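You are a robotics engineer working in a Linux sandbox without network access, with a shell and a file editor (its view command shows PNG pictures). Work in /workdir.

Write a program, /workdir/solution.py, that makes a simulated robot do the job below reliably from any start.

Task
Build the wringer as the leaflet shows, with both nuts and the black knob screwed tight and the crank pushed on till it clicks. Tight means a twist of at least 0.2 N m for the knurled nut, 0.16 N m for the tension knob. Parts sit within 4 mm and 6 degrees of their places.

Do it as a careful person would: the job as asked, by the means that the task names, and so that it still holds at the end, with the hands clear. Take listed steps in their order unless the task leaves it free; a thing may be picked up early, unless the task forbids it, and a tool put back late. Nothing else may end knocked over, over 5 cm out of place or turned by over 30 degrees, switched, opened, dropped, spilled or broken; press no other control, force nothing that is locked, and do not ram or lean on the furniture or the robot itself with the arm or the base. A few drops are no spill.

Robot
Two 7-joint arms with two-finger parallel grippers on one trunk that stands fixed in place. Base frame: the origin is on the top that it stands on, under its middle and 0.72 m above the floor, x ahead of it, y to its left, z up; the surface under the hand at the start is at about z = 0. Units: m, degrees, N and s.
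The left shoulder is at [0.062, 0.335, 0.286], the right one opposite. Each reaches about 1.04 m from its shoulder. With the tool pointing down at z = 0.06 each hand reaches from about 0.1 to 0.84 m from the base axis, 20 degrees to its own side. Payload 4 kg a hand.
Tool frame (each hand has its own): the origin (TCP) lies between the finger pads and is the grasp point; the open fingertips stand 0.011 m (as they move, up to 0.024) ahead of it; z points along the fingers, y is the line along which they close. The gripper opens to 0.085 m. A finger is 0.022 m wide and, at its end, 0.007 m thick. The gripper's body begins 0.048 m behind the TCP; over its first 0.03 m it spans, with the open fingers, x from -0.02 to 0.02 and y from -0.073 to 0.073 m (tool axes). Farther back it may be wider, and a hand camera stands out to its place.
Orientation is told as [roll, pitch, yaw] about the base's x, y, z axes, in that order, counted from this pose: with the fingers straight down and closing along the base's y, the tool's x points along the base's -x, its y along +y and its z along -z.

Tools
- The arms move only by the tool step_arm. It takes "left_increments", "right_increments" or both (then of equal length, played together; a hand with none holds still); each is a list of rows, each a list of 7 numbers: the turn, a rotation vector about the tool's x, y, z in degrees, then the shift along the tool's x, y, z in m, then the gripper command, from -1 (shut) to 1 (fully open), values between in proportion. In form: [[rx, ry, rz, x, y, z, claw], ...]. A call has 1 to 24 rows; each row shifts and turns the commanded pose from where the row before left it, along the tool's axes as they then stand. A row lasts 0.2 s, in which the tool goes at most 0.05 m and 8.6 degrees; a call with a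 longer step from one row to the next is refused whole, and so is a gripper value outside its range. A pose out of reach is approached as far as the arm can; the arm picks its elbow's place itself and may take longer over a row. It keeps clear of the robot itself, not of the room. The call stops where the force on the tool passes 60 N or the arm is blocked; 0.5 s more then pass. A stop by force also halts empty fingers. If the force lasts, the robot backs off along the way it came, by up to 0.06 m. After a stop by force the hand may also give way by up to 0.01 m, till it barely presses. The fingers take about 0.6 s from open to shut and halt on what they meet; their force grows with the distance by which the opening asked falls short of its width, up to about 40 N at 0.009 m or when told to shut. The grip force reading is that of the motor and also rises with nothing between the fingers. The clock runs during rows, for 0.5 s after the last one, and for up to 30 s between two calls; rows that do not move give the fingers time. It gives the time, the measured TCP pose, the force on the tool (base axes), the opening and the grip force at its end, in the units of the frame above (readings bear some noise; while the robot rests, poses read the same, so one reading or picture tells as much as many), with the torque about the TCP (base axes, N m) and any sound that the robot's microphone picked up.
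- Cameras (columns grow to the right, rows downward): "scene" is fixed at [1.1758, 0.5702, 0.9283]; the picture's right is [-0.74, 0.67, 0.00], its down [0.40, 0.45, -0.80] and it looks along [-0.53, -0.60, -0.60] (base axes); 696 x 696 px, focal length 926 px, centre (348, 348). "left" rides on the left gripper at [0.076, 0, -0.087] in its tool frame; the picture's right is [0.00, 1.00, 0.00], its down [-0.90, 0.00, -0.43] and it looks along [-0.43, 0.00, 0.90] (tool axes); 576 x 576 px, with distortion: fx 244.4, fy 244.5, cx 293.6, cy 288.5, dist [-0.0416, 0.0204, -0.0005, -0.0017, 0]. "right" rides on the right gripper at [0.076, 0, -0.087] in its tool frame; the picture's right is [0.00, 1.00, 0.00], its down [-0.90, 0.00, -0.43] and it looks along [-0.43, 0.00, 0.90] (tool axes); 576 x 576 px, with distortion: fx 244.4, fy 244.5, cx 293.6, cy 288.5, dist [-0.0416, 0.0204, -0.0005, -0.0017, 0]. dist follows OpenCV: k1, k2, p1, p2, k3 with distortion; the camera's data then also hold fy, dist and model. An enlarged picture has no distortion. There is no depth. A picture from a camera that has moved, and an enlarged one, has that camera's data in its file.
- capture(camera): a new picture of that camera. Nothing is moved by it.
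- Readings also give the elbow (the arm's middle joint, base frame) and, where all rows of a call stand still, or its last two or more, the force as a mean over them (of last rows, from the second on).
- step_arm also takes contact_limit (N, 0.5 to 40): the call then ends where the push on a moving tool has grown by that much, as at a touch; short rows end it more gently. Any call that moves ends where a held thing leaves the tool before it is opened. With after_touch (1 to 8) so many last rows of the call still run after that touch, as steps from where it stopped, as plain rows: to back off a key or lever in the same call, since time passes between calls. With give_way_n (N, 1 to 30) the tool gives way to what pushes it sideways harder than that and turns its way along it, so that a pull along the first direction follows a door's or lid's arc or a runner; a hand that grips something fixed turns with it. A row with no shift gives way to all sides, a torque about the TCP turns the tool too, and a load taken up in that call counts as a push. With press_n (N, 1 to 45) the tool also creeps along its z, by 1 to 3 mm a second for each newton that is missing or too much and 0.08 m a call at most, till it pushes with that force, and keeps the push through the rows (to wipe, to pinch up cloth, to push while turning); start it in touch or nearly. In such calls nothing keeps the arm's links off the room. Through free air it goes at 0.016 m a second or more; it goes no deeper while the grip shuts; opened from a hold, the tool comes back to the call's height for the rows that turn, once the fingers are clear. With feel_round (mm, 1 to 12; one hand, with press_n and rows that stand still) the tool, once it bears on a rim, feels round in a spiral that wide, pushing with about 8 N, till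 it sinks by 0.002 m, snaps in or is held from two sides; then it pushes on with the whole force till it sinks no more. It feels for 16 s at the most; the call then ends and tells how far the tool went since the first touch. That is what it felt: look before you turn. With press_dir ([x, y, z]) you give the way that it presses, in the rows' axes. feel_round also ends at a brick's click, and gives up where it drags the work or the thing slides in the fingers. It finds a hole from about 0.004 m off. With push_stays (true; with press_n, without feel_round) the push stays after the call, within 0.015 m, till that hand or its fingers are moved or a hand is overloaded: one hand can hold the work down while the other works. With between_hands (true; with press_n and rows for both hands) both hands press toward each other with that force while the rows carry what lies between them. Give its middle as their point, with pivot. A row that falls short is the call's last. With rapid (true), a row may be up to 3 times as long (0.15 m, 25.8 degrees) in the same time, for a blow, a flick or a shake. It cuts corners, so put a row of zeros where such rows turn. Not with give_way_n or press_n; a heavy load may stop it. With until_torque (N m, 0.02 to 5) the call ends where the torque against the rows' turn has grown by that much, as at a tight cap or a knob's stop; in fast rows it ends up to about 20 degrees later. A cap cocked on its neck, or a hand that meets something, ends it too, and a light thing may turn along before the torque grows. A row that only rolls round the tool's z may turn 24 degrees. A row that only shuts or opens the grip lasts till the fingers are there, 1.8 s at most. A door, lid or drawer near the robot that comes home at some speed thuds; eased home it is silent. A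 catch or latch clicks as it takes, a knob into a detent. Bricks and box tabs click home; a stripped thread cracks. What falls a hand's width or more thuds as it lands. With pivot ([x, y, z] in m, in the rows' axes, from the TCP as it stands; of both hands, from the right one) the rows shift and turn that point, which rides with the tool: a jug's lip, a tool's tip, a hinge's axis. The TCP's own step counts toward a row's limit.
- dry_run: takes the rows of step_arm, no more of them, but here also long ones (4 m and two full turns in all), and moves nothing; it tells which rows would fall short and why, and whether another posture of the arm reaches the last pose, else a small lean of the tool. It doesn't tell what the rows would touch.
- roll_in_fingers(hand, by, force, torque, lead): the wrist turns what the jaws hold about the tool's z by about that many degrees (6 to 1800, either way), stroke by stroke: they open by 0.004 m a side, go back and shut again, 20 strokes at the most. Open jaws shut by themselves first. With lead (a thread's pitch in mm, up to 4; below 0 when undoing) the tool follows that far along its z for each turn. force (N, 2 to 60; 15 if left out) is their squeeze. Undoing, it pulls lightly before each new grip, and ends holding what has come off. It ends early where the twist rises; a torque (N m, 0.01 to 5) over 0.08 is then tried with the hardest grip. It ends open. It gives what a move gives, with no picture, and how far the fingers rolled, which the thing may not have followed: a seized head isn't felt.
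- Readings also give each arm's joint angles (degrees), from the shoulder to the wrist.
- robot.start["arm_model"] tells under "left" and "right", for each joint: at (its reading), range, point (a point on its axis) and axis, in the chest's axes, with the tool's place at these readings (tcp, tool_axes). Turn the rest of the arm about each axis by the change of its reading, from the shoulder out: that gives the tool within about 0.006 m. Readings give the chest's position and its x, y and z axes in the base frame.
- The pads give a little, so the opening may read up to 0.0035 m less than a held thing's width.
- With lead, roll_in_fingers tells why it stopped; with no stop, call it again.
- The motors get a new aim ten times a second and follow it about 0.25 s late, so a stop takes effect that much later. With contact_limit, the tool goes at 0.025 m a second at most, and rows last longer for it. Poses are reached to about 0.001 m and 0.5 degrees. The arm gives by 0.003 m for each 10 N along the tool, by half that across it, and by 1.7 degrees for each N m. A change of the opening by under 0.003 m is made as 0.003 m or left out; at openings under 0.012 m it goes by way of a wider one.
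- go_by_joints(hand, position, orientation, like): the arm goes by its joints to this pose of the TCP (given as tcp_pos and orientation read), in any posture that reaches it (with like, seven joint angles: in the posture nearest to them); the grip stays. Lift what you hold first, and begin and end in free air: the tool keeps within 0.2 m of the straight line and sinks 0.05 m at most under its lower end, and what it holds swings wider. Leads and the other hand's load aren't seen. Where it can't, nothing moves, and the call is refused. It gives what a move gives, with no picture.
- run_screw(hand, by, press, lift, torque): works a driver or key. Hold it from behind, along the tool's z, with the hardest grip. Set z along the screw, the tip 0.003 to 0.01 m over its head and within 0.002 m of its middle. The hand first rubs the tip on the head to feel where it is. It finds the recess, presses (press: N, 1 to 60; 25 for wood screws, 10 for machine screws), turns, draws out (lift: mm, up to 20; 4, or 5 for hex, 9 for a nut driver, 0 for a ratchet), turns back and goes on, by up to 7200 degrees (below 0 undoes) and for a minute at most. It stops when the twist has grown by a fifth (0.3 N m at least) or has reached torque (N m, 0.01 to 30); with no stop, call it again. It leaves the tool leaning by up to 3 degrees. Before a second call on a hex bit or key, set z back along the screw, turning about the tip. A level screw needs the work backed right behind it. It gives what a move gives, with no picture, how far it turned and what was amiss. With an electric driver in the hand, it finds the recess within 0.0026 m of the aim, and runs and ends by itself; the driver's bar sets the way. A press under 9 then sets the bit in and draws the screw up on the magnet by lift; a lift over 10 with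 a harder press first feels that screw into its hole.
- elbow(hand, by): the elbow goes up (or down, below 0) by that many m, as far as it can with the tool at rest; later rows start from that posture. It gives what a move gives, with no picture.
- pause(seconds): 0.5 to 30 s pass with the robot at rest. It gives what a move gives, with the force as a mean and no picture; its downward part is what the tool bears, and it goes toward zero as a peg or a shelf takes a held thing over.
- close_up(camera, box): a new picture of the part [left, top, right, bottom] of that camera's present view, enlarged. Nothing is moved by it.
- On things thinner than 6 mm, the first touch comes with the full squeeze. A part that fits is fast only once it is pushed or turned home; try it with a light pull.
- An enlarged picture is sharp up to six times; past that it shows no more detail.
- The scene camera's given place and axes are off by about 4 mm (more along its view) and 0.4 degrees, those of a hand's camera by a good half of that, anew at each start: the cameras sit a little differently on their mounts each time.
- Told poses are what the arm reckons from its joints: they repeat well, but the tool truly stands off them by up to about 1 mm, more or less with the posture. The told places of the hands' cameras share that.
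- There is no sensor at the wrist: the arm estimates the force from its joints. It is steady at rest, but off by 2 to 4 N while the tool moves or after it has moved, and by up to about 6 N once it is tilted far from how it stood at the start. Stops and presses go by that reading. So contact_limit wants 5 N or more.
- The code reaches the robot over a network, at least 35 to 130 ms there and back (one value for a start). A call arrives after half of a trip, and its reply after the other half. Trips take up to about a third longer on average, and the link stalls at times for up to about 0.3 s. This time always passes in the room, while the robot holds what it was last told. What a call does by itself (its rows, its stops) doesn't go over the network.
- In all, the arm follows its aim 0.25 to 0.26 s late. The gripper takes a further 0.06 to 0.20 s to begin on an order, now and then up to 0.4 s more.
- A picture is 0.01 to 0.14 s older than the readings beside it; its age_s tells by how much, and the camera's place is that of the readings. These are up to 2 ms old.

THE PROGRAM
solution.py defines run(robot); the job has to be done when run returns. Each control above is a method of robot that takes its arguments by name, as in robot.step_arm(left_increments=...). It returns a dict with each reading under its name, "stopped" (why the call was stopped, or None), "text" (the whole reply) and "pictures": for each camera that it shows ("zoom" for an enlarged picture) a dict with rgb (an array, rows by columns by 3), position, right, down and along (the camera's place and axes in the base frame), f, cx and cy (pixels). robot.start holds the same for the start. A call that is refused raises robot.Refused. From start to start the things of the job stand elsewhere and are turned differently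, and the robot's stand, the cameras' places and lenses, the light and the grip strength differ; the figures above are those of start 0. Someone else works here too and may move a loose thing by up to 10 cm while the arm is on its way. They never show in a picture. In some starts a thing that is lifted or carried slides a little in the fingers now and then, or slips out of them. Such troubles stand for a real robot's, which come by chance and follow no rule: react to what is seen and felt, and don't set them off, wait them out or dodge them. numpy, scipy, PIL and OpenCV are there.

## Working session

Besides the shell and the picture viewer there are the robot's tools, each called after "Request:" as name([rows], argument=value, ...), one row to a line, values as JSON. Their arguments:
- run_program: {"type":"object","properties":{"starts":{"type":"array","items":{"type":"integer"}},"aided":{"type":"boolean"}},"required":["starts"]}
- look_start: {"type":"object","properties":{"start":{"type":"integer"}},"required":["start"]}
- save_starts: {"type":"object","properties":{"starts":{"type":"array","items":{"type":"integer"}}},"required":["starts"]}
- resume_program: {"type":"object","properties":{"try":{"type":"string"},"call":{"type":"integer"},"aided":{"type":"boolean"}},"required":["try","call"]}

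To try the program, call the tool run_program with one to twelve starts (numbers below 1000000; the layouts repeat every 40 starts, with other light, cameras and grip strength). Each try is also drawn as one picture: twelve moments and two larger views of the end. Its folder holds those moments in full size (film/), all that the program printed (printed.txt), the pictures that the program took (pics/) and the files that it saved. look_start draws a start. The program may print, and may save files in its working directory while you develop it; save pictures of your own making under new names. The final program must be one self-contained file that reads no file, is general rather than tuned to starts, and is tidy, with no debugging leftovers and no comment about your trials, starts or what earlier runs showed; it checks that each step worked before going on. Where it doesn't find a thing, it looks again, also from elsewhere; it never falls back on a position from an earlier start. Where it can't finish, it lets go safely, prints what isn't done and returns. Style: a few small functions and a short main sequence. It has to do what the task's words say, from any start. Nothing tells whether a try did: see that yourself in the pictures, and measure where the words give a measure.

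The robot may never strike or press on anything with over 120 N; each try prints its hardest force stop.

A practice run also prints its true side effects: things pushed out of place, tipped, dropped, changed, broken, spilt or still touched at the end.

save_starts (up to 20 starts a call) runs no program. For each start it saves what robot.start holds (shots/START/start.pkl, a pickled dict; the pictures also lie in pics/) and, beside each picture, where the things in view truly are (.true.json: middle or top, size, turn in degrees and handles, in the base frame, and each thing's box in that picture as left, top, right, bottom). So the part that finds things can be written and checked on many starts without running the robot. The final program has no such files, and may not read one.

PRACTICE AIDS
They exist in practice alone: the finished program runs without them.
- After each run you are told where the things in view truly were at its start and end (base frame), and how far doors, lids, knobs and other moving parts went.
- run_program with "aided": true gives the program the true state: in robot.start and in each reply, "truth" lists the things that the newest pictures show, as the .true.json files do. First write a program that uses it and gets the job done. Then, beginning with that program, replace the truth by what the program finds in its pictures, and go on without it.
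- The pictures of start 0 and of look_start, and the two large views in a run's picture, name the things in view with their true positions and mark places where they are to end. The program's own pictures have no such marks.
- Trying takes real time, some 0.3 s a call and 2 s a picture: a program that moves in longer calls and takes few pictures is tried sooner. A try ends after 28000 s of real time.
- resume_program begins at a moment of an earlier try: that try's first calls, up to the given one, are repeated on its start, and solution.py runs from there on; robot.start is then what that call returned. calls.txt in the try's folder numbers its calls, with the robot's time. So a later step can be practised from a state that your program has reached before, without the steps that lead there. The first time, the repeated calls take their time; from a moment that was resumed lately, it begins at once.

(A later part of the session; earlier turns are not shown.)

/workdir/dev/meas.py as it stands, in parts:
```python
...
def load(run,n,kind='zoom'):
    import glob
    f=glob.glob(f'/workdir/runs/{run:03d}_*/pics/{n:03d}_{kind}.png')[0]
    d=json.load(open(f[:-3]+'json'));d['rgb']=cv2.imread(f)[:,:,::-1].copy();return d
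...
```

View /workdir/runs/021_start8/film.png

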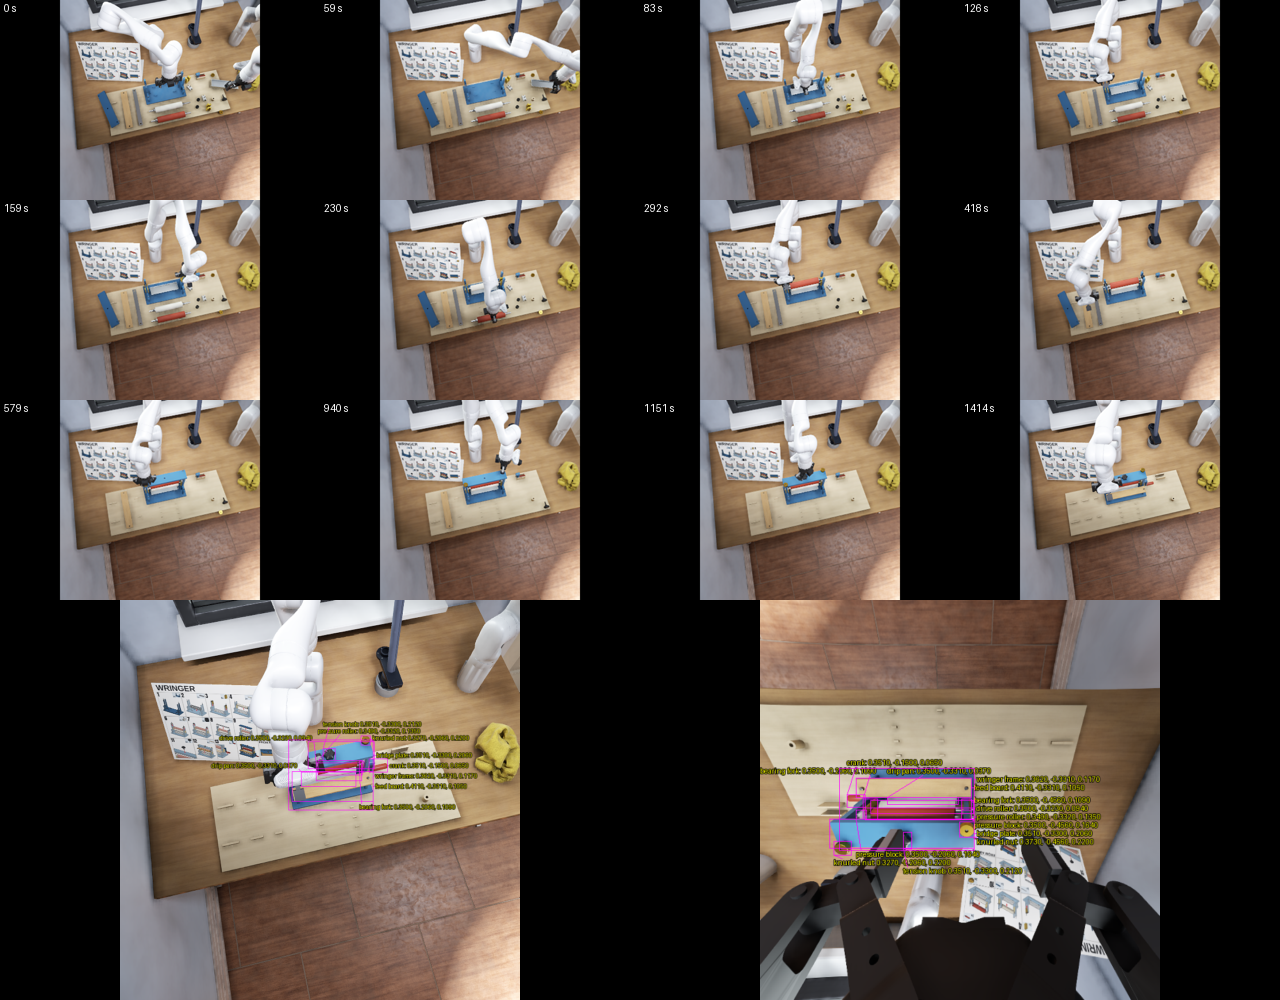

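```bash
cd /workdir; for s in 25 29 8 10 13; do echo "=== $s"; grep -v '^   \[\|^   look' runs/021_start$s/log.txt | grep -B4 -A7 MISHAP | cut -c1-210 | head -70; done
```

```text
=== 25
  choose (0.1s) drip pan cost 0.7 seats True w 58 open 75 lean 0/0 part [433.9 105.   12.9] [ 0.  -0.  89.8] goal [ 0.  0. 25.] [0. 0. 0.]
    shaken 0.70->0.70/49
  inspect (0.6s) [434.7 104.3   9.8] [ -0.    0.  -90.2] err[-0.3 -0.7  0.8] tilt 0.0/0
  choose (0.0s) drip pan cost 0.7 seats True w 58 open 75 lean 0/0 part [434.7 104.3   9.8] [ -0.    0.  -90.2] goal [ 0.  0. 25.] [0. 0. 0.]
  take MISHAP: the fingers did not close on the part
  choose (0.0s) drip pan cost 0.7 seats True w 58 open 75 lean 0/0 part [434.7 104.3   9.8] [ -0.    0.  -90.2] goal [ 0.  0. 25.] [0. 0. 0.]
    shaken 0.10->0.37/59
  inspect (2.1s) [450.3  91.    9.3] [ -0.    0.  -90.3] err[-11.7   0.    0.3] tilt 0.0/0
  choose (0.0s) drip pan cost 0.7 seats True w 58 open 75 lean 0/0 part [450.3  91.    9.3] [ -0.    0.  -90.3] goal [ 0.  0. 25.] [0. 0. 0.]
  take (0.0s) held-vs-plan [-0.4 -0.   0.9] [-0.1 -0.4 -0.1]
    shaken 0.71->0.71/19
  track_frame (0.0s) 0.54/19 [ 399.9 -280.2    1.2] [-0.   0.  -0.2]
--
  deliver (0.2s) 
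  track_frame (0.1s) 0.60/85 [ 399.3 -278.6    0.8] [ 0.   0.  -0.2]
    shaken 0.41->0.59/45
  seen_near (2.5s) drip pan 0.59/45 OFF 9.4 vs seat [0.7 5.  6.5] [-1.4  0.9  0.5] err[-0.8 15.7  4.3] tilt 1.7/2
  is_seated MISHAP: the drip pan is not in its seat
  find (2.4s) drip pan 0.73/43 [ 400.1 -288.3   28.6] [-0.2 -0.1  0.4] err[-0.9  0.7  0.6] tilt 0.2/2
  look_for (2.7s) 
  choose (0.0s) drip pan cost 0.8 seats True w 58 open 75 lean 0/0 part [ 400.1 -288.3   28.6] [-0.2 -0.1  0.4] goal [-0.  0. 25.] [0. 0. 0.]
    shaken 0.78->0.78/49
  inspect (0.7s) [ 399.7 -289.6   27.9] [-1.4  1.1  0.2] err[-1.1 -0.3 -0.1] tilt 1.8/2
  choose (0.0s) drip pan cost 0.8 seats True w 58 open 75 lean 2/0 part [ 399.7 -289.6   27.9] [-1.4  1.1  0.2] goal [-0.  0. 25.] [0. 0. 0.]
  take (0.0s) held-vs-plan [-0.4  0.1  0. ] [ 0.2 -0.   0.1]
--
== STEP 13 knob call 458 wall 2159 cpu 81
  choose (0.1s) knob cost 12.6 seats True w 38 open 55 lean 45/45 part [588.2  33.7  27.7] [  8.7  90.  -88.9] goal [  0.   -0.  196.5] [  0.   0. -30.]
    shaken 0.00->0.00/61
  find (0.0s) knob none
  inspect MISHAP: the knob is no longer where it was
  find (4.3s) knob 0.61/65 [581.7 -29.1  25.6] [-84.5  90.  178. ] err[-1.3  1.1 -1.4] tilt 90.0/90
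  look_for (4.6s) 
  choose (0.1s) knob cost 12.8 seats True w 38 open 55 lean 45/45 part [581.7 -29.1  25.6] [-84.5  90.  178. ] goal [  0.   -0.  196.5] [  0.   0. -30.]
    shaken 0.55->0.55/75
  find (2.4s) knob 0.48/76 [582.7 -30.9  29.5] [ 77.6 -90.    4.1] err[-0.6 -0.7  2.5] tilt 90.0/90
  inspect (3.2s) [581.8 -29.5  26.5] [-134.4   90.   128.3] err[-1.1  0.7 -0.5] tilt 90.0/90
  choose (0.1s) knob cost 12.8 seats True w 38 open 55 lean 45/45 part [581.8 -29.5  26.5] [-134.4   90.   128.3] goal [  0.   -0.  196.5] [  0.   0. -30.]
=== 29
  choose (0.2s) buffer cost 0.4 seats True w 22 open 39 lean 0/0 part [301.8 -78.3  25.6] [180.   -0.    6.3] goal [   0. -125.  163.] [0. 0. 0.]
    shaken 0.97->0.97/44
  inspect (0.3s) [302.5 -78.7  25.2] [-180.   -0. -166.] err[-0.5 -0.7  0.2] tilt 180.0/0
  choose (0.1s) buffer cost 0.4 seats True w 22 open 39 lean 0/0 part [302.5 -78.7  25.2] [-180.   -0. -166.] goal [   0. -125.  163.] [0. 0. 0.]
  take MISHAP: the fingers did not close on the part
  choose (0.2s) buffer cost 0.4 seats True w 22 open 39 lean 0/0 part [302.5 -78.7  25.2] [-180.   -0. -166.] goal [   0. -125.  163.] [0. 0. 0.]
    shaken 0.95->0.95/44
  inspect (0.3s) [302.6 -78.7  25.6] [180.    0.   21.5] err[-0.4 -0.7  0.6] tilt 180.0/0
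  choose (0.1s) buffer cost 0.4 seats True w 22 open 39 lean 0/0 part [302.6 -78.7  25.6] [180.    0.   21.5] goal [   0. -125.  163.] [0. 0. 0.]
  take MISHAP: the fingers did not close on the part
  choose (0.2s) buffer cost 0.4 seats True w 22 open 39 lean 0/0 part [464.4 -51.6   9.4] [  0.    0.  -12.7] goal [   0. -125.  163.] [0. 0. 0.]
    shaken 0.86->0.86/44
  inspect (0.3s) [465.2 -51.9   7.7] [  0.    0.  150.1] err[-0.8 -0.9 -1.3] tilt 0.0/0
  choose (0.3s) buffer cost 0.8 seats True w 22 open 39 lean 0/0 part [465.2 -51.9   7.7] [  0.    0.  150.1] goal [   0. -125.  163.] [0. 0. 0.]
  take (0.0s) held-vs-plan [-0.6 -0.2  0.3] [-0.4  0.1 -0.1]
    shaken 0.83->0.83/16
  track_frame (0.0s) 0.72/15 [ 249.8 -329.9   -0.1] [ 0.   0.  -0.2]
=== 8
== STEP 13 knob call 380 wall 1896 cpu 46
  choose (0.5s) knob cost 24.2 seats False w 38 open 55 lean 0/0 part [485.6  72.8  24.9] [168.8  90.  167. ] goal [180.8 206.   26.4] [  20.9  -90.  -110.9]
    shaken 0.04->0.13/60
  find (0.3s) knob none
  inspect MISHAP: the knob is no longer where it was
  find (2.6s) knob 0.60/64 [542.   68.8  26.7] [-171.5   90.  -172.9] err[-1.   0.2 -0.3] tilt 90.0/90
  look_for (3.0s) 
  choose (0.4s) knob cost 24.2 seats False w 38 open 55 lean 0/0 part [542.   68.8  26.7] [-171.5   90.  -172.9] goal [180.8 206.   26.4] [  20.9  -90.  -110.9]
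    shaken 0.54->0.54/75
  find (2.7s) knob 0.54/75 [541.7  69.4  24.6] [90.2 81.5 88.4] err[-1.3  0.7 -2.4] tilt 90.0/90
  inspect (3.6s) [541.7  69.4  24.6] [90.2 81.5 88.4] err[-1.3  0.7 -2.4] tilt 90.0/90
  choose (0.5s) knob cost 24.4 seats False w 38 open 55 lean 8/8 part [541.7  69.4  24.6] [90.2 81.5 88.4] goal [189.3 207.6  27.3] [  90.2   81.5 -158.3]
--
  take (0.0s) held-vs-plan [-0.7  0.1  0.5] [ 0.   0.3 -0.1]
    shaken 0.58->0.62/29
  track_frame (0.6s) 0.29/12 [ 359.4 -334.2   -0.1] [-0.   0.   0.9]
  sight (0.9s) held change (tool axes) [ 0.6 -0.1 -1.8] [-0.2  1.6  0.2] seated [ 371.4 -337.4  245.8] [-179.7   46.9  -13.9] err[ 2.6 -0.1  0.8] tilt 1.7/1
  deliver MISHAP: the knob has slid too far in the fingers
    shaken 0.57->0.57/30
  track_frame (0.0s) 0.00/1 [ 359.4 -334.2   -0.1] [-0.   0.   0.9]
  sight (0.3s) held change (tool axes) [-1.9  0.3  2.6] [-0.3  0.7  0.2] seated [ 543.6 -123.8   42.4] [-179.9  -42.3  120.5] err[-0.   0.1 -1.6] tilt 90.7/88
  slide_in (0.0s) SHORT -1.3 off [ 0.5 -0.6 -1.3]
  deliver (0.3s) 
  put_aside (0.3s) 
  choose (0.1s) knob cost 12.8 seats True w 38 open 55 lean 45/45 part [519.1 -81.6  25.1] [121.5 -89.9  -1.3] goal [  0.    0.  196.5] [  0.   0. -30.]
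=== 10
  choose (0.5s) knob cost 24.2 seats False w 38 open 55 lean 0/0 part [458.4 -55.7  27. ] [ 1.1 90.  -0.1] goal [ 40.2 391.   26.2] [ -75.2   90.  -105.1]
    shaken 0.07->0.26/61
  find (2.3s) knob 0.55/26 [559.7 -25.   11.1] [-82.5  86.4 134.6] err[ 22.4   4.2 -14.7] tilt 89.5/90
  inspect (5.0s) [559.7 -25.   11.1] [-82.5  86.4 134.6] err[ 22.4   4.2 -14.7] tilt 89.5/90
  choose MISHAP: there is no way to grip the knob
  find (5.1s) knob 0.65/60 [498.1 -42.2  24.6] [84.8 72.4 83.1] err[ 2.  -0.  -0.8] tilt 88.4/90
  look_for (5.4s) 
  choose (0.5s) knob cost 28.0 seats False w 7 open 24 lean 18/0 part [498.1 -42.2  24.6] [84.8 72.4 83.1] goal [ 40.2 391.   26.2] [ 76.  -90.   74.1]
    shaken 0.61->0.61/65
  inspect (0.9s) [496.6 -42.6  25.2] [-84.8 -76.8 -96.7] err[ 0.6 -0.3 -0.3] tilt 88.8/90
  choose (0.5s) knob cost 27.6 seats False w 38 open 55 lean 13/0 part [496.6 -42.6  25.2] [-84.8 -76.8 -96.7] goal [ 40.2 391.   26.2] [ 76.  -90.   74.1]
  take (0.0s) held-vs-plan [ 1.3  0.1 -0.6] [ 0.4  0.1 -0.1]
=== 13
  choose (8.5s) buffer cost 3.7 seats True w 22 open 39 lean 5/5 part [446.8 -99.7   6.8] [  0.    0.  -15.4] goal [ -0. 125. 163.] [0. 0. 0.]
    shaken 0.96->0.96/45
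  inspect (0.3s) [446.7 -99.8  26.4] [-180.     0.    -6.4] err[0.7 2.2 1.4] tilt 180.0/0
  choose (1.4s) buffer cost 1.3 seats True w 22 open 39 lean 10/10 part [446.7 -99.8  26.4] [-180.     0.    -6.4] goal [ -0. 125. 163.] [0. 0. 0.]
  take MISHAP: the fingers did not close on the part
  choose (1.3s) buffer cost 1.3 seats True w 22 open 39 lean 10/10 part [446.7 -99.8  26.4] [-180.     0.    -6.4] goal [ -0. 125. 163.] [0. 0. 0.]
    shaken 0.03->0.19/42
  find (0.9s) buffer 0.73/9 [ 398.2 -133.3    8.6] [  2.2  65.3 -87.8] err[-105.8  -77.6   -5.1] tilt 65.3/0
  inspect (2.6s) [ 398.2 -133.3    8.6] [  2.2  65.3 -87.8] err[-105.8  -77.6   -5.1] tilt 65.3/0
  choose MISHAP: there is no way to grip the buffer
  find (2.1s) buffer 0.63/44 [506.1 -59.2  25.2] [-180.    -0.    14.6] err[2.1 3.8 0.2] tilt 180.0/0
  look_for (2.4s) 
  choose (0.1s) buffer cost 0.2 seats True w 22 open 39 lean 0/0 part [506.1 -59.2  25.2] [-180.    -0.    14.6] goal [ -0. 125. 163.] [0. 0. 0.]
    shaken 0.97->0.97/45
  inspect (0.3s) [504.7 -61.2  25.8] [-180.    -0.    28.5] err[0.7 1.8 0.8] tilt 180.0/0
  choose (0.1s) buffer cost 0.2 seats True w 22 open 39 lean 0/0 part [504.7 -61.2  25.8] [-180.    -0.    28.5] goal [ -0. 125. 163.] [0. 0. 0.]
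  take (0.0s) held-vs-plan [-0.3  0.   0.1] [ 0.1  0.  -0.3]
```

```bash
cd /workdir && grep -n 'take MISHAP' runs/021_start29/log.txt; awk '/take MISHAP/{c++} {a[NR]=$0} /take MISHAP/{for(i=NR-8;i<=NR;i++)print substr(a[i],1,230); print "--"}' runs/021_start29/log.txt runs/021_start13/log.txt runs/021_start25/log.txt
```

```text
327:  take MISHAP: the fingers did not close on the part
341:  take MISHAP: the fingers did not close on the part
   [260] 401.0 elbow r [0.3] p[302.  -78.  108.7] o[-0.1, 0.0, -133.9] F[-2.7, 0.1, 0.7] w53.9 j[176 -46 106 123  55  57 -55]   right hand out of reach, approached as far as the arm can: row 1
   look #43 inspect f=1207 calls 261..
    shaken 0.97->0.97/44
  inspect (0.3s) [302.5 -78.7  25.2] [-180.   -0. -166.] err[-0.5 -0.7  0.2] tilt 180.0/0
  choose (0.1s) buffer cost 0.4 seats True w 22 open 39 lean 0/0 part [302.5 -78.7  25.2] [-180.   -0. -166.] goal [   0. -125.  163.] [0. 0. 0.]
   [262] 402.7 step_ r [1] p[302.7 -78.7 107.7] o[-0.1, 0.0, -135.9] F[0.1, -0.3, 0.0] w38.7 j[175 -46 106 123  55  58 -57]   
   [263] 405.0 step_ r {'right_increments': 6, 'contact_limit': 8} p[303.  -78.9  67.4] o[-0.2, 0.0, -135.9] F[-0.3, -0.7, 0.3] w38.7 j[175 -70  91 125  74  78 -74]   right hand out of reach, approached as far as the arm can: row 
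   [264] 405.9 step_ r [2] p[303.4 -79.3 108.2] o[-0.1, 0.1, -135.9] F[-0.9, 0.9, -1.8] w38.7 j[174 -65  86 123  67  80 -71]   
  take MISHAP: the fingers did not close on the part
--
   [269] 416.5 elbow r [0.3] p[302.7 -77.6 106.5] o[0.2, 0.0, -135.9] F[-1.8, 0.5, -0.9] w53.9 j[176 -48 104 123  57  59 -59]   right hand out of reach, approached as far as the arm can: row 1
   look #45 inspect f=1229 calls 270..
    shaken 0.95->0.95/44
  inspect (0.3s) [302.6 -78.7  25.6] [180.    0.   21.5] err[-0.4 -0.7  0.6] tilt 180.0/0
  choose (0.1s) buffer cost 0.4 seats True w 22 open 39 lean 0/0 part [302.6 -78.7  25.6] [180.    0.   21.5] goal [   0. -125.  163.] [0. 0. 0.]
   [271] 418.2 step_ r [1] p[302.2 -79.5 108.5] o[-0.1, 0.0, -138.4] F[-0.5, 1.8, -1.1] w38.7 j[175 -47 104 123  56  59 -61]   
   [272] 420.9 step_ r {'right_increments': 6, 'contact_limit': 8} p[303.4 -79.8  59.7] o[-0.2, 0.0, -138.4] F[-0.2, 1.1, 1.3] w38.7 j[176 -72  91 125  75  79 -78]   right hand out of reach, approached as far as the arm can: row 6
   [273] 422.0 step_ r [3] p[303.7 -80.2 100. ] o[-0.1, 0.0, -138.5] F[-0.2, -0.1, -0.7] w38.7 j[174 -67  86 123  69  81 -75]   
  take MISHAP: the fingers did not close on the part
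--
  inspect (0.3s) [446.7 -99.8  26.4] [-180.     0.    -6.4] err[0.7 2.2 1.4] tilt 180.0/0
  choose (1.4s) buffer cost 1.3 seats True w 22 open 39 lean 10/10 part [446.7 -99.8  26.4] [-180.     0.    -6.4] goal [ -0. 125. 163.] [0. 0. 0.]
   [245] 434.7 step_ r [2] p[456.4 -88.  108.1] o[0.2, -9.9, -126.4] F[0.5, -0.2, -1.5] w38.9 j[ 20  42 -24  88  20  63   4]   
   [246] 437.6 step_ r {'right_increments': 6, 'contact_limit': 8} p[449.6 -95.5  49.5] o[0.1, -9.9, -126.3] F[0.3, 0.0, 2.2] w38.9 j[ 20  47 -22  93  23  54   2]   
   [247] 439.1 step_ r {'right_increments': 4, 'contact_limit': 8} p[448.6 -96.3  38.6] o[0.1, -9.9, -126.3] F[1.7, 0.3, 1.9] w38.9 j[ 20  48 -21  94  23  53   1]   
   [248] 440.3 step_ r [1] p[448.7 -96.2  38.5] o[0.1, -10.4, -126.3] F[1.4, -0.9, 1.8] w16.7 j[ 21  48 -21  93  23  54   1]   
   [249] 441.4 step_ r [1] p[448.7 -96.2  38.5] o[0.1, -10.4, -126.3] F[1.5, -0.9, 1.8] w36.7 j[ 21  48 -21  93  23  54   1]   
   [250] 442.6 step_ r [3] p[453.5 -90.7  78.3] o[0.1, -10.3, -126.4] F[-0.1, -0.2, 1.6] w36.7 j[ 20  45 -22  90  21  59   3]   
  take MISHAP: the fingers did not close on the part
--
   look #9 inspect f=780 calls 45..
    shaken 0.70->0.70/49
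  inspect (0.6s) [434.7 104.3   9.8] [ -0.    0.  -90.2] err[-0.3 -0.7  0.8] tilt 0.0/0
  choose (0.0s) drip pan cost 0.7 seats True w 58 open 75 lean 0/0 part [434.7 104.3   9.8] [ -0.    0.  -90.2] goal [ 0.  0. 25.] [0. 0. 0.]
   [49] 71.0 step_ r [1] p[434.5 104.5 107. ] o[-0.1, -0.1, 179.9] F[-0.5, 0.6, -0.4] w75.2 j[ 38  48 -21  74  18  61 -62]   
   [50] 74.0 step_ r {'right_increments': 6, 'contact_limit': 8} p[434.4 103.5  47.7] o[0.4, 0.2, 179.8] F[0.5, 0.0, -1.5] w75.2 j[ 39  53 -20  77  20  54 -64]   
   [51] 75.3 step_ r {'right_increments': 4, 'contact_limit': 8} p[435.1 105.   47.7] o[0.1, -0.1, 179.8] F[-0.3, -0.2, -0.1] w75.7 j[ 38  53 -20  76  20  54 -64] STOP stopped in row 4 (right hand): the force on the tool changed b
   [52] 76.3 step_ r [2] p[434.9 104.   87.3] o[-0.1, -0.1, 179.8] F[-0.6, 0.5, -1.3] w75.2 j[ 38  50 -21  75  19  58 -62]   
  take MISHAP: the fingers did not close on the part
--
```

```bash
cd /workdir && grep -v '^   \[' runs/021_start8/log.txt | sed -n '/STEP 13/,/STEP 14/p' | cut -c1-220; cat dev/lib.py; cat dev/stats.py | head -40
```

```text
== STEP 13 knob call 380 wall 1896 cpu 46
  choose (0.5s) knob cost 24.2 seats False w 38 open 55 lean 0/0 part [485.6  72.8  24.9] [168.8  90.  167. ] goal [180.8 206.   26.4] [  20.9  -90.  -110.9]
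   look #65 inspect f=1290 calls 382..
   look #66 inspect f=1110 calls 384..
    shaken 0.04->0.13/60
  find (0.3s) knob none
  inspect MISHAP: the knob is no longer where it was
   look #67 look_for f=718 calls 386..
   look #68 look_for f=816 calls 391..
  find (2.6s) knob 0.60/64 [542.   68.8  26.7] [-171.5   90.  -172.9] err[-1.   0.2 -0.3] tilt 90.0/90
  look_for (3.0s) 
  choose (0.4s) knob cost 24.2 seats False w 38 open 55 lean 0/0 part [542.   68.8  26.7] [-171.5   90.  -172.9] goal [180.8 206.   26.4] [  20.9  -90.  -110.9]
   look #69 inspect f=1290 calls 396..
   look #70 inspect f=1110 calls 398..
    shaken 0.54->0.54/75
  find (2.7s) knob 0.54/75 [541.7  69.4  24.6] [90.2 81.5 88.4] err[-1.3  0.7 -2.4] tilt 90.0/90
  inspect (3.6s) [541.7  69.4  24.6] [90.2 81.5 88.4] err[-1.3  0.7 -2.4] tilt 90.0/90
  choose (0.5s) knob cost 24.4 seats False w 38 open 55 lean 8/8 part [541.7  69.4  24.6] [90.2 81.5 88.4] goal [189.3 207.6  27.3] [  90.2   81.5 -158.3]
  take (0.0s) held-vs-plan [ 0.5  0.1 -0.6] [0.2 0.2 0. ]
   look #71 sight f=926 calls 405..
    shaken 0.55->0.55/33
  track_frame (0.1s) 0.00/1 [ 349.5 -329.9    0.1] [-0.  0.  0.]
  sight (0.3s) held change (tool axes) [-0.8  0.4  1.3] [-0.9 -2.7 -0.6] seated [527.6 -86.4  46.4] [-170.7   -2.4  110.6] err[ 0.8 -1.9 -2.8] tilt 92.5/90
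  slide_in (0.0s) SHORT -1.9 off [-1.   0.2 -1.9]
  deliver (0.4s) 
  choose (0.1s) knob cost 12.6 seats True w 38 open 55 lean 46/45 part [ 537.7 -122.    25.4] [  89.7   81.7 -158.8] goal [ -0.    0.  196.5] [  0.   0. 165.]
   look #72 inspect f=1240 calls 416..
   look #73 inspect f=1109 calls 418..
    shaken 0.54->0.54/76
  find (1.6s) knob 0.55/76 [ 538.3 -119.    26.8] [  90.1   81.7 -158.3] err[-0.2  0.4 -0.2] tilt 90.0/90
  inspect (2.4s) [ 538.3 -119.    26.8] [  90.1   81.7 -158.3] err[-0.2  0.4 -0.2] tilt 90.0/90
  choose (0.1s) knob cost 12.5 seats True w 38 open 55 lean 46/45 part [ 538.3 -119.    26.8] [  90.1   81.7 -158.3] goal [ -0.    0.  196.5] [  0.   0. -15.]
  take (0.0s) held-vs-plan [-0.7  0.1  0.5] [ 0.   0.3 -0.1]
   look #74 sight f=865 calls 426..
    shaken 0.58->0.62/29
  track_frame (0.6s) 0.29/12 [ 359.4 -334.2   -0.1] [-0.   0.   0.9]
  sight (0.9s) held change (tool axes) [ 0.6 -0.1 -1.8] [-0.2  1.6  0.2] seated [ 371.4 -337.4  245.8] [-179.7   46.9  -13.9] err[ 2.6 -0.1  0.8] tilt 1.7/1
  deliver MISHAP: the knob has slid too far in the fingers
   look #75 sight f=972 calls 432..
    shaken 0.57->0.57/30
  track_frame (0.0s) 0.00/1 [ 359.4 -334.2   -0.1] [-0.   0.   0.9]
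  sight (0.3s) held change (tool axes) [-1.9  0.3  2.6] [-0.3  0.7  0.2] seated [ 543.6 -123.8   42.4] [-179.9  -42.3  120.5] err[-0.   0.1 -1.6] tilt 90.7/88
  slide_in (0.0s) SHORT -1.3 off [ 0.5 -0.6 -1.3]
  deliver (0.3s) 
  put_aside (0.3s) 
  choose (0.1s) knob cost 12.8 seats True w 38 open 55 lean 45/45 part [519.1 -81.6  25.1] [121.5 -89.9  -1.3] goal [  0.    0.  196.5] [  0.   0. -30.]
   look #76 inspect f=1240 calls 442..
   look #77 inspect f=1109 calls 444..
    shaken 0.57->0.57/73
  find (1.7s) knob 0.58/73 [517.3 -83.5  26.8] [ -93.8  -80.8 -145.7] err[-0.  -0.3 -0.5] tilt 90.6/90
  inspect (2.5s) [517.3 -83.5  26.8] [ -93.8  -80.8 -145.7] err[-0.  -0.3 -0.5] tilt 90.6/90
  choose (0.1s) knob cost 13.6 seats True w 35 open 52 lean 49/45 part [517.3 -83.5  26.8] [ -93.8  -80.8 -145.7] goal [  0.    0.  196.5] [ 0.  0. 60.]
  take (0.0s) held-vs-plan [0.  0.  0.1] [0.1 0.2 0.1]
   look #78 sight f=894 calls 452..
    shaken 0.68->0.68/32
  track_frame (0.5s) 0.37/7 [ 350.1 -330.1    0.4] [-0.   0.   0.2]
  sight (0.8s) held change (tool axes) [-1.3  0.4  1.5] [-1.3 -0.4  0.7] seated [ 367.2 -340.2  243.2] [-178.    44.8  -28.7] err[-0.8  1.  -0.4] tilt 1.5/1
   look #79 sight f=912 calls 457..
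    shaken 0.68->0.68/32
  track_frame (0.0s) 0.72/8 [ 350.4 -330.1   -0.2] [-0.   0.   0.2]
  sight (0.3s) held change (tool axes) [ 0. -0. -0.] [-0.4 -0.2 -0.1] seated [ 367.3 -340.3  242.6] [-177.7   44.6  -28.7] err[-1.2  1.  -0.1] tilt 0.2/1
  slide_in (0.0s) SHORT 0.3 off [-0.4  1.1  0.3]
  deliver (1.1s) 
   look #80 seen_near f=754 calls 467..
  seen_near (0.1s) knob 0.67/32 OFF 1.0 vs seat [ 0.4  0.7 -0.3] [ 0.1  0.3 -0.6] err[-0.9  0.7 -0. ] tilt 0.3/0
  is_seated (0.1s) 
   look #81 seen_near f=655 calls 478..
  seen_near (0.1s) knob 0.76/29 OFF 1.5 vs seat [ 0.2 -0.1 -1.1] [-0.9 -0.8  0.1] err[-0.8 -0.1 -1.3] tilt 1.2/0
  screw_down (0.3s) 
== STEP 14 feed board call 478 wall 2389 cpu 64
import glob,pickle,os,time,sys,re
for f in sorted(glob.glob('/workdir/src/*.py')):exec(compile(open(f).read(),f,'exec'))
np.set_printoptions(precision=1,suppress=True,linewidth=200)
cv2.setNumThreads(1)
_d=open('/workdir/dev/data.py').read();exec(_d[_d.index('def draw'):])
_d=open('/workdir/dev/trace.py').read();exec(_d[_d.index('NAMES='):_d.index("traced('find'")]);exec(_d[_d.index('def brief'):_d.index('def state')])
class T:truth=[]
def bench_of(s):
    b=Bench();b.board,b.frame=s['board'],s['frame'];b.last_seen={KINDS[k]:v for k,v in s.get('last_seen',{}).items()}
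    b.loose=[Part(KINDS[n],a) for n,a in s['loose']];b.fitted=[Part(KINDS[n],a) for n,a in s['fitted']];return b
def looks(run):
    out={};d=f'/workdir/runs/{run}';files=sorted(glob.glob(d+'/pics/*_zoom.png'),key=lambda p:int(os.path.basename(p).split('_')[0]));i=0
    with open(d+'/looks.pkl','rb') as f:
        while True:
            try:r=pickle.load(f)
            except EOFError:break
            r['files']=files[i:i+len(r['tiles'])];i+=len(r['tiles']);out[r['n']]=r
    return out
def view_of(r):
    return View([t|{'rgb':cv2.imread(f)[...,::-1].copy()} for t,f in zip(r['tiles'],r['files'])],r['mount'],r['correction'],r['opening'])
RIGHT=Hand.__new__(Hand);RIGHT.side=-1;RIGHT.barred=[]
import sys,glob,re,collections,numpy as np
np.set_printoptions(precision=1,suppress=True,linewidth=200)
S=collections.defaultdict(list)
def vec(s):return np.array(s.split(),float)
for f in sorted(sum((glob.glob(f'/workdir/runs/{a}/log.txt') for a in sys.argv[1:]),[])):
    kind=None;share=0;seats=True
    for l in open(f):
        if l.startswith('== STEP'):kind=l.split(' call')[0].split(None,3)[3]
        if l.startswith('  choose (') :seats='seats True' in l
        m=re.search(r'shaken [\d.]+->([\d.]+)',l)
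        if m:share=float(m[1])
        e=re.search(r'err\[([^\]]*)\]',l)
        if l.startswith('  inspect (') and e:S['inspect',kind].append(np.r_[share,vec(e[1])])
        if l.startswith('  sight (') and e and seats:S['sight',kind].append(np.r_[share,vec(e[1]),vec(re.search(r'axes\) \[([^\]]*)\]',l)[1])])
        if l.startswith('  seen_near (') and e:S['seen',kind].append(np.r_[float(re.search(r' (\d\.\d\d)/',l)[1]),vec(e[1]),float(re.search(r'OFF ([\d.]+)',l)[1])])
        if l.startswith('  slide_in (') and seats:S['slide',kind].append(np.r_[float(re.search(r'SHORT (\S+)',l)[1]),vec(re.search(r'off \[([^\]]*)\]',l)[1])[:2]])
for k in sorted(S,key=lambda k:k[0]):
    a=np.array(S[k]);np.set_printoptions(precision=2 if 0 else 1)
    print(f'{k[0]:7s} {k[1]:15s} n{len(a):3d} first med {np.median(a[:,0]):.2f} [{a[:,0].min():.2f},{a[:,0].max():.2f}] med',np.median(a[:,1:],0),'max',np.abs(a[:,1:]).max(0))
```

```bash
cd /workdir && cat > dev/frames.py <<'EOF'
import sys,glob,re,collections,numpy as np
np.set_printoptions(precision=2,suppress=True,linewidth=200)
S=collections.defaultdict(list)
for f in sorted(sum((glob.glob(f'/workdir/runs/{a}/log.txt') for a in sys.argv[1:]),[])):
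    kind=None;last=None
    for l in open(f):
        if l.startswith('== STEP'):kind=l.split(' call')[0].split(None,3)[3]
        m=re.match(r'  track_frame \(\S+\) ([\d.]+)/(\d+) \[([^\]]*)\] \[([^\]]*)\]',l)
        if m:
            p=np.array(m[3].split(),float);d=0 if last is None else np.linalg.norm((p-last)[:2]);last=p
            S[kind].append((float(m[1]),float(m[2]),d))
            if d>2.5:print(f.split('/')[3],kind,l.strip(),round(d,1))
for k,a in S.items():
    a=np.array(a);print(f'{k:16s}',len(a),'share',np.percentile(a[:,0],[5,50,95]),'amount',np.percentile(a[:,1],[5,50,95]),'jump',np.percentile(a[:,2],[50,95,100]))
EOF
python3 dev/frames.py '020_*' '021_*'; grep '^   \[' runs/021_start29/log.txt | sed -n '165,215p' | cut -c1-200 | sed 's/F\[[^]]*\]//' 
```

```text
020_start0 nut track_frame (0.6s) 0.40/9 [ 353.  -328.3   -0. ] [0.  0.  1.4] 3.6
020_start1 knob track_frame (1.5s) 0.59/41 [ 292.7 -273.8   -0.6] [-0.  -0.  -1.7] 10.2
020_start19 crank track_frame (0.0s) 0.56/19 [ 348.5 -330.4    0.7] [ 0.  -0.  -0.4] 2.7
021_start13 knob track_frame (0.0s) 0.72/19 [ 402.2 -279.6    0.1] [-0.  0. -0.] 2.5
021_start8 knob track_frame (0.6s) 0.29/12 [ 359.4 -334.2   -0.1] [-0.   0.   0.9] 10.8
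021_start8 knob track_frame (0.5s) 0.37/7 [ 350.1 -330.1    0.4] [-0.   0.   0.2] 10.2
drip pan         24 share [0.54 0.6  0.68] amount [14.6  20.   23.85] jump [0.   1.27 1.71]
fork             44 share [0.   0.67 0.73] amount [ 1.  17.5 21. ] jump [0.64 1.5  1.84]
drive roller     32 share [0.   0.77 0.83] amount [ 1.  24.5 28. ] jump [0.73 2.01 2.15]
pressure roller  20 share [0.69 0.79 0.83] amount [23.95 26.   28.  ] jump [0.21 0.64 0.8 ]
block            51 share [0.   0.64 0.74] amount [ 1. 17. 20.] jump [0.63 1.41 2.37]
buffer           59 share [0.   0.68 0.76] amount [ 1. 15. 18.] jump [0.54 1.28 1.6 ]
bar              21 share [0.67 0.78 0.81] amount [32. 33. 35.] jump [0.71 1.3  1.7 ]
bridge           20 share [0.   0.   0.69] amount [1.   1.   6.05] jump [0.   0.43 0.63]
nut              47 share [0.27 0.55 0.7 ] amount [ 5.6 19.  22. ] jump [0.81 2.13 3.57]
knob             38 share [0.   0.61 0.76] amount [ 1.  13.  41.3] jump [ 0.71 10.17 10.79]
feed board       21 share [0.24 0.47 0.56] amount [13. 14. 56.] jump [0.94 1.92 1.96]
crank            26 share [0.5  0.6  0.66] amount [10.5 19.  19. ] jump [1.13 1.98 2.66]
   [284] 438.1 step_ r [3] p[465.7 -51.5  61.5] o[-0.4, -0.1, -150.1]  w20.0 j[175 -65 107  97  66  71 -54]   
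   [285] 443.3 step_ r [23] p[ 250.8 -456.3  251.5] o[-0.2, -0.2, -179.9]  w19.6 j[ 85 -58  51 125  41  98 -45]   
   [286] 447.0 elbow r [0.3] p[ 251.3 -455.6  251.3] o[-0.2, -0.2, -179.9]  w19.6 j[ 11 -10  39 125   7  64  24]   right hand out of reach, approached as far as the arm can: row 1
   [288] 448.5 step_ r {'right_increments': 3, 'contact_limit': 8} p[ 249.  -455.8  230.7] o[0.1, 0.1, 179.7]  w19.6 j[ 11  -9  40 128   7  59  24]   
   [289] 452.0 step_ r {'right_increments': 15, 'contact_limit': 8} p[ 250.2 -455.7  187.9] o[0.4, -0.1, 179.6]  w20.9 j[ 10  -3  43 134   3  48  30]   
   [290] 453.0 step_ r [1] p[ 250.1 -455.9  186.7] o[0.4, -0.1, 179.6]  w30.4 j[ 10  -3  43 134   3  48  30]   
   [291] 455.1 step_ r {'right_increments': 5, 'contact_limit': 15} p[ 249.4 -455.9  227.3] o[0.4, -0.1, 179.6]  w30.4 j[ 10  -8  39 129   7  58  24]   
   [292] 455.9 step_ r [1] p[ 249.6 -455.8  263.4] o[0.5, 0.0, 179.6]  w30.4 j[ 11 -12  36 124   8  66  21]   
   [294] 459.8 step_ r [16] p[ 341.1 -123.2  143.2] o[-0.4, -0.1, -138.4]  w54.3 j[ 35  19  -1 118   0  43   6]   
   [296] 463.0 step_ r [13] p[302.7 -78.7 107.3] o[0.2, 0.0, -138.5]  w54.3 j[ 45  23  -2 121   1  36  -6]   
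   [298] 465.0 step_ r [2] p[302.4 -78.4 106.6] o[0.2, 0.1, -129.8]  w39.6 j[ 43  24  -4 121   3  35   1]   
   [299] 467.8 step_ r {'right_increments': 6, 'contact_limit': 8} p[301.9 -78.8  49.5] o[-0.1, 0.0, -130.1]  w39.6 j[ 43  32  -3 124   4  24   0]   
   [300] 469.1 step_ r {'right_increments': 4, 'contact_limit': 8} p[302.4 -78.7  36.7] o[-0.1, 0.0, -130.1]  w39.6 j[ 44  34  -3 124   4  22   0]   
   [301] 470.1 step_ r [1] p[302.4 -78.7  36.7] o[-0.1, 0.0, -130.1]  w19.6 j[ 44  34  -3 124   4  22   0]   
   [302] 471.2 step_ r [3] p[302.4 -78.8  61.6] o[-0.1, 0.0, -130.1]  w19.6 j[ 43  30  -4 124   4  27   0]   
   [303] 474.9 step_ r [16] p[ 250.5 -205.8  249.4] o[-0.2, -0.1, 179.6]  w19.6 j[ 33  -7   1 124   0  63 -33]   
   [305] 476.2 step_ r {'right_increments': 2, 'contact_limit': 8} p[ 250.1 -205.5  233.9] o[0.2, 0.2, -179.8]  w19.6 j[ 34  -6   0 127   0  59 -33]   
   [306] 478.8 step_ r {'right_increments': 15, 'contact_limit': 8} p[ 250.1 -203.8  214.2] o[-0.2, 0.6, 179.6]  w19.6 j[ 33  -4   0 130   0  54 -34] STOP stopped in row 10 (right ha
   [307] 488.2 step_ r {'right_increments': 4, 'press_n': 12, 'feel_round': 3} p[ 248.2 -204.8  191. ] o[0.4, 0.8, 179.7]  w20.9 j[ 33  -2  -1 133   1  49 -35] STOP stopped in row 4 (
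   [308] 489.1 step_ r [1] p[ 248.1 -204.8  190.9] o[0.4, 0.8, 179.7]  w30.4 j[ 33  -2  -1 133   1  49 -35]   
   [309] 491.2 step_ r {'right_increments': 5, 'contact_limit': 15} p[ 247.8 -204.7  230.7] o[0.4, 0.8, 179.7]  w30.4 j[ 33  -6  -1 128   1  58 -35]   
   [310] 492.0 step_ r [1] p[ 248.1 -204.5  266.9] o[0.3, 0.9, 179.7]  w30.4 j[ 33  -9  -1 122   1  66 -35]   
   [312] 497.7 step_ r [24] p[ 343.4 -572.4  205.6] o[-0.1, 0.0, 179.9]  w58.3 j[ -4  19  47 110 -16  58  59]   
   [313] 499.2 step_ r [5] p[ 351.7 -605.8  142.6] o[0.0, 0.1, 179.9]  w58.3 j[-14  28  42 110 -24  50  68]   
   [318] 502.4 step_ r [12] p[ 353.5 -544.8  108.7] o[0.1, -0.3, 179.9]  w58.3 j[ -7  28  40 119 -27  42  64]   
   [323] 504.3 step_ r [1] p[ 353.3 -544.8  108.5] o[0.1, -0.4, 179.9]  w43.6 j[ -7  28  40 119 -27  42  64]   
   [324] 507.2 step_ r {'right_increments': 6, 'contact_limit': 8} p[ 352.8 -544.9   49.8] o[0.0, 0.3, 179.9]  w43.6 j[-14  35  32 123 -36  31  72]   
   [325] 508.5 step_ r {'right_increments': 4, 'contact_limit': 8} p[ 353.1 -544.9   38.7] o[0.0, 0.3, 179.9]  w43.6 j[-15  36  30 123 -37  30  73]   
   [326] 509.6 step_ r [1] p[ 353.5 -545.1   39. ] o[0.0, 0.3, 179.8]  w26.0 j[-15  36  30 123 -37  30  73]   
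   [327] 510.8 step_ r [3] p[ 353.3 -545.1   64.2] o[0.0, 0.5, 179.9]  w26.0 j[-13  33  33 122 -33  34  70]   
   [328] 515.7 step_ r [21] p[ 252.1 -350.2  243.9] o[0.4, 0.2, 90.0]  w26.0 j[  1 -12   6 129   2  63 -86]   
   [333] 517.4 step_ r {'right_increments': 3, 'contact_limit': 8} p[ 249.  -350.5  225. ] o[0.4, 0.4, 89.5]  w26.0 j[  1 -10   6 132   2  59 -87]   
   [334] 520.1 step_ r {'right_increments': 10, 'contact_limit': 8} p[ 250.2 -350.5  201.4] o[-0.3, 0.4, 90.0]  w26.0 j[  1  -8   6 136   2  52 -86] STOP stopped in row 10 (right han
   [335] 521.6 step_ r [1] p[ 250.1 -350.5  201.4] o[-0.3, 0.4, 90.0]  w33.7 j[  1  -8   6 136   2  52 -86]   
   [336] 523.7 step_ r {'right_increments': 5, 'contact_limit': 15} p[ 249.6 -350.5  241.3] o[-0.4, 0.4, 90.0]  w33.7 j[  1 -13   5 130   2  62 -86]   
   [337] 524.6 step_ r [1] p[ 249.4 -350.2  266.5] o[-0.4, 0.4, 90.0]  w33.7 j[  0 -14   5 126   2  68 -87]   
   [342] 529.6 step_ r [19] p[ 354.4 -774.4  140.5] o[0.2, -0.1, -180.0]  w84.7 j[-50  39  12  83  -9  59  63]   
   [347] 531.9 step_ r [7] p[ 353.  -714.8  106.4] o[-0.1, -0.1, 180.0]  w84.7 j[-46  36  11  96  -9  49  60]   
   [352] 533.8 step_ r [1] p[ 354.3 -715.3  106.6] o[-0.1, -0.1, 180.0]  w76.8 j[-46  36  11  95  -9  49  60]   
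   [353] 536.6 step_ r {'right_increments': 6, 'contact_limit': 8} p[ 353.2 -714.8   49.1] o[0.1, 0.2, -180.0]  w76.8 j[-47  42  10  98 -10  40  62]   
   [354] 537.9 step_ r {'right_increments': 4, 'contact_limit': 8} p[ 354.8 -715.1   36.9] o[0.1, 0.1, 179.6]  w76.8 j[-47  43   9  98 -10  39  61]   
   [355] 539.4 step_ r [1] p[ 354.9 -714.9   36.9] o[0.1, 0.1, 179.6]  w60.1 j[-47  43   9  98 -10  39  61]   
   [356] 540.5 step_ r [3] p[ 354.7 -715.3   61.4] o[0.0, 0.3, 179.6]  w60.1 j[-47  41  10  98 -10  42  61]   
   [357] 545.4 step_ r [21] p[ 249.3 -351.2  267.4] o[0.6, -0.1, 89.7]  w60.1 j[-32 -14 -18 125  -5  69 -75]   
   [362] 547.0 step_ r {'right_increments': 3, 'contact_limit': 8} p[ 249.5 -350.9  250.3] o[-0.2, 0.3, 89.7]  w60.1 j[-31 -13 -19 128  -5  64 -76]   
   [363] 550.2 step_ r {'right_increments': 12, 'contact_limit': 8} p[ 249.  -350.3  219.1] o[0.2, 0.2, 89.6]  w60.1 j[-31 -10 -20 132  -4  57 -77] STOP stopped in row 12 (right hand
   [364] 551.3 step_ r [1] p[ 249.1 -350.4  219.2] o[0.1, 0.2, 89.6]  w68.9 j[-31 -10 -20 132  -4  57 -77]   
   [365] 553.5 step_ r {'right_increments': 5, 'contact_limit': 15} p[ 249.3 -349.5  259.6] o[0.1, 0.2, 89.6]  w68.9 j[-31 -14 -19 126  -5  67 -76]   
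   [366] 554.2 step_ r [1] p[ 249.2 -349.7  285.9] o[0.1, 0.2, 89.6]  w68.9 j[-31 -16 -18 122  -5  72 -75]   
   [371] 560.1 step_ r [23] p[479.4 -11.8 143.9] o[0.1, 0.0, -135.7]  w59.6 j[ 12  47 -46  82  35  66 -20]   
   [373] 562.1 step_ r [7] p[436.   31.2 108.4] o[0.1, 0.0, -135.4]  w59.6 j[ 20  48 -44  86  37  61 -28]   
```

```bash
cd /workdir && python3 - <<'EOF'
import pickle,glob,re,numpy as np
s=pickle.load(open('shots/0/start.pkl','rb'))
for j in s['arm_model']['right']['joints'] if 'joints' in s['arm_model']['right'] else s['arm_model']['right']:print(j)
for f in sorted(glob.glob('runs/02[01]_*/log.txt')):
    J=[];el=0;oor=0;gb=0
    for l in open(f):
        m=re.match(r'   \[(\d+)\] \S+ (\S+) r .* j\[([^\]]*)\]',l)
        if m:
            J.append(np.array(m[3].split(),float));el+=m[2]=='elbow';oor+='out of reach' in l and m[2]!='elbow';gb+=m[2]=='go_by'
    J=np.array(J);print(f.split('/')[1],len(J),'j2<0:',(J[:,1]<0).sum(),'j1>160',(abs(J[:,0])>160).sum(),'j1 range',J[:,0].min(),J[:,0].max(),'j3',J[:,2].min(),J[:,2].max(),'elbow',el,'oor',oor,'joints',gb)
EOF
```

```text
at
range
point
axis
slides
tcp
tool_axes
020_start0 410 j2<0: 26 j1>160 0 j1 range -59.0 117.0 j3 -74.0 70.0 elbow 2 oor 0 joints 2
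020_start1 315 j2<0: 98 j1>160 0 j1 range -65.0 126.0 j3 -54.0 160.0 elbow 3 oor 1 joints 2
020_start12 310 j2<0: 9 j1>160 0 j1 range -57.0 115.0 j3 -28.0 110.0 elbow 2 oor 0 joints 2
020_start19 335 j2<0: 17 j1>160 0 j1 range -62.0 118.0 j3 -64.0 81.0 elbow 2 oor 0 joints 2
020_start2 282 j2<0: 7 j1>160 0 j1 range -62.0 84.0 j3 -31.0 114.0 elbow 0 oor 0 joints 2
020_start25 449 j2<0: 22 j1>160 0 j1 range -82.0 119.0 j3 -67.0 98.0 elbow 0 oor 0 joints 2
020_start29 346 j2<0: 151 j1>160 2 j1 range -171.0 134.0 j3 -160.0 156.0 elbow 9 oor 33 joints 13
020_start30 314 j2<0: 11 j1>160 0 j1 range -52.0 78.0 j3 -86.0 53.0 elbow 3 oor 0 joints 4
020_start34 302 j2<0: 81 j1>160 0 j1 range -65.0 134.0 j3 -72.0 157.0 elbow 2 oor 0 joints 2
020_start4 352 j2<0: 32 j1>160 0 j1 range -61.0 85.0 j3 -53.0 65.0 elbow 1 oor 0 joints 2
021_start10 309 j2<0: 6 j1>160 0 j1 range -62.0 64.0 j3 -47.0 108.0 elbow 3 oor 0 joints 2
021_start11 295 j2<0: 6 j1>160 0 j1 range -58.0 117.0 j3 -36.0 100.0 elbow 0 oor 0 joints 2
021_start13 313 j2<0: 11 j1>160 0 j1 range -56.0 87.0 j3 -93.0 103.0 elbow 0 oor 0 joints 2
021_start14 279 j2<0: 3 j1>160 0 j1 range -61.0 72.0 j3 -43.0 97.0 elbow 1 oor 0 joints 2
021_start15 289 j2<0: 24 j1>160 4 j1 range -58.0 176.0 j3 -31.0 118.0 elbow 2 oor 2 joints 3
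021_start16 298 j2<0: 22 j1>160 4 j1 range -176.0 98.0 j3 -125.0 58.0 elbow 4 oor 2 joints 3
021_start25 333 j2<0: 9 j1>160 0 j1 range -53.0 119.0 j3 -41.0 78.0 elbow 2 oor 0 joints 2
021_start29 341 j2<0: 142 j1>160 25 j1 range -174.0 176.0 j3 -166.0 128.0 elbow 13 oor 2 joints 2
021_start6 302 j2<0: 9 j1>160 0 j1 range -58.0 113.0 j3 -52.0 89.0 elbow 2 oor 0 joints 2
021_start8 325 j2<0: 24 j1>160 0 j1 range -61.0 121.0 j3 -45.0 79.0 elbow 1 oor 0 joints 2
```

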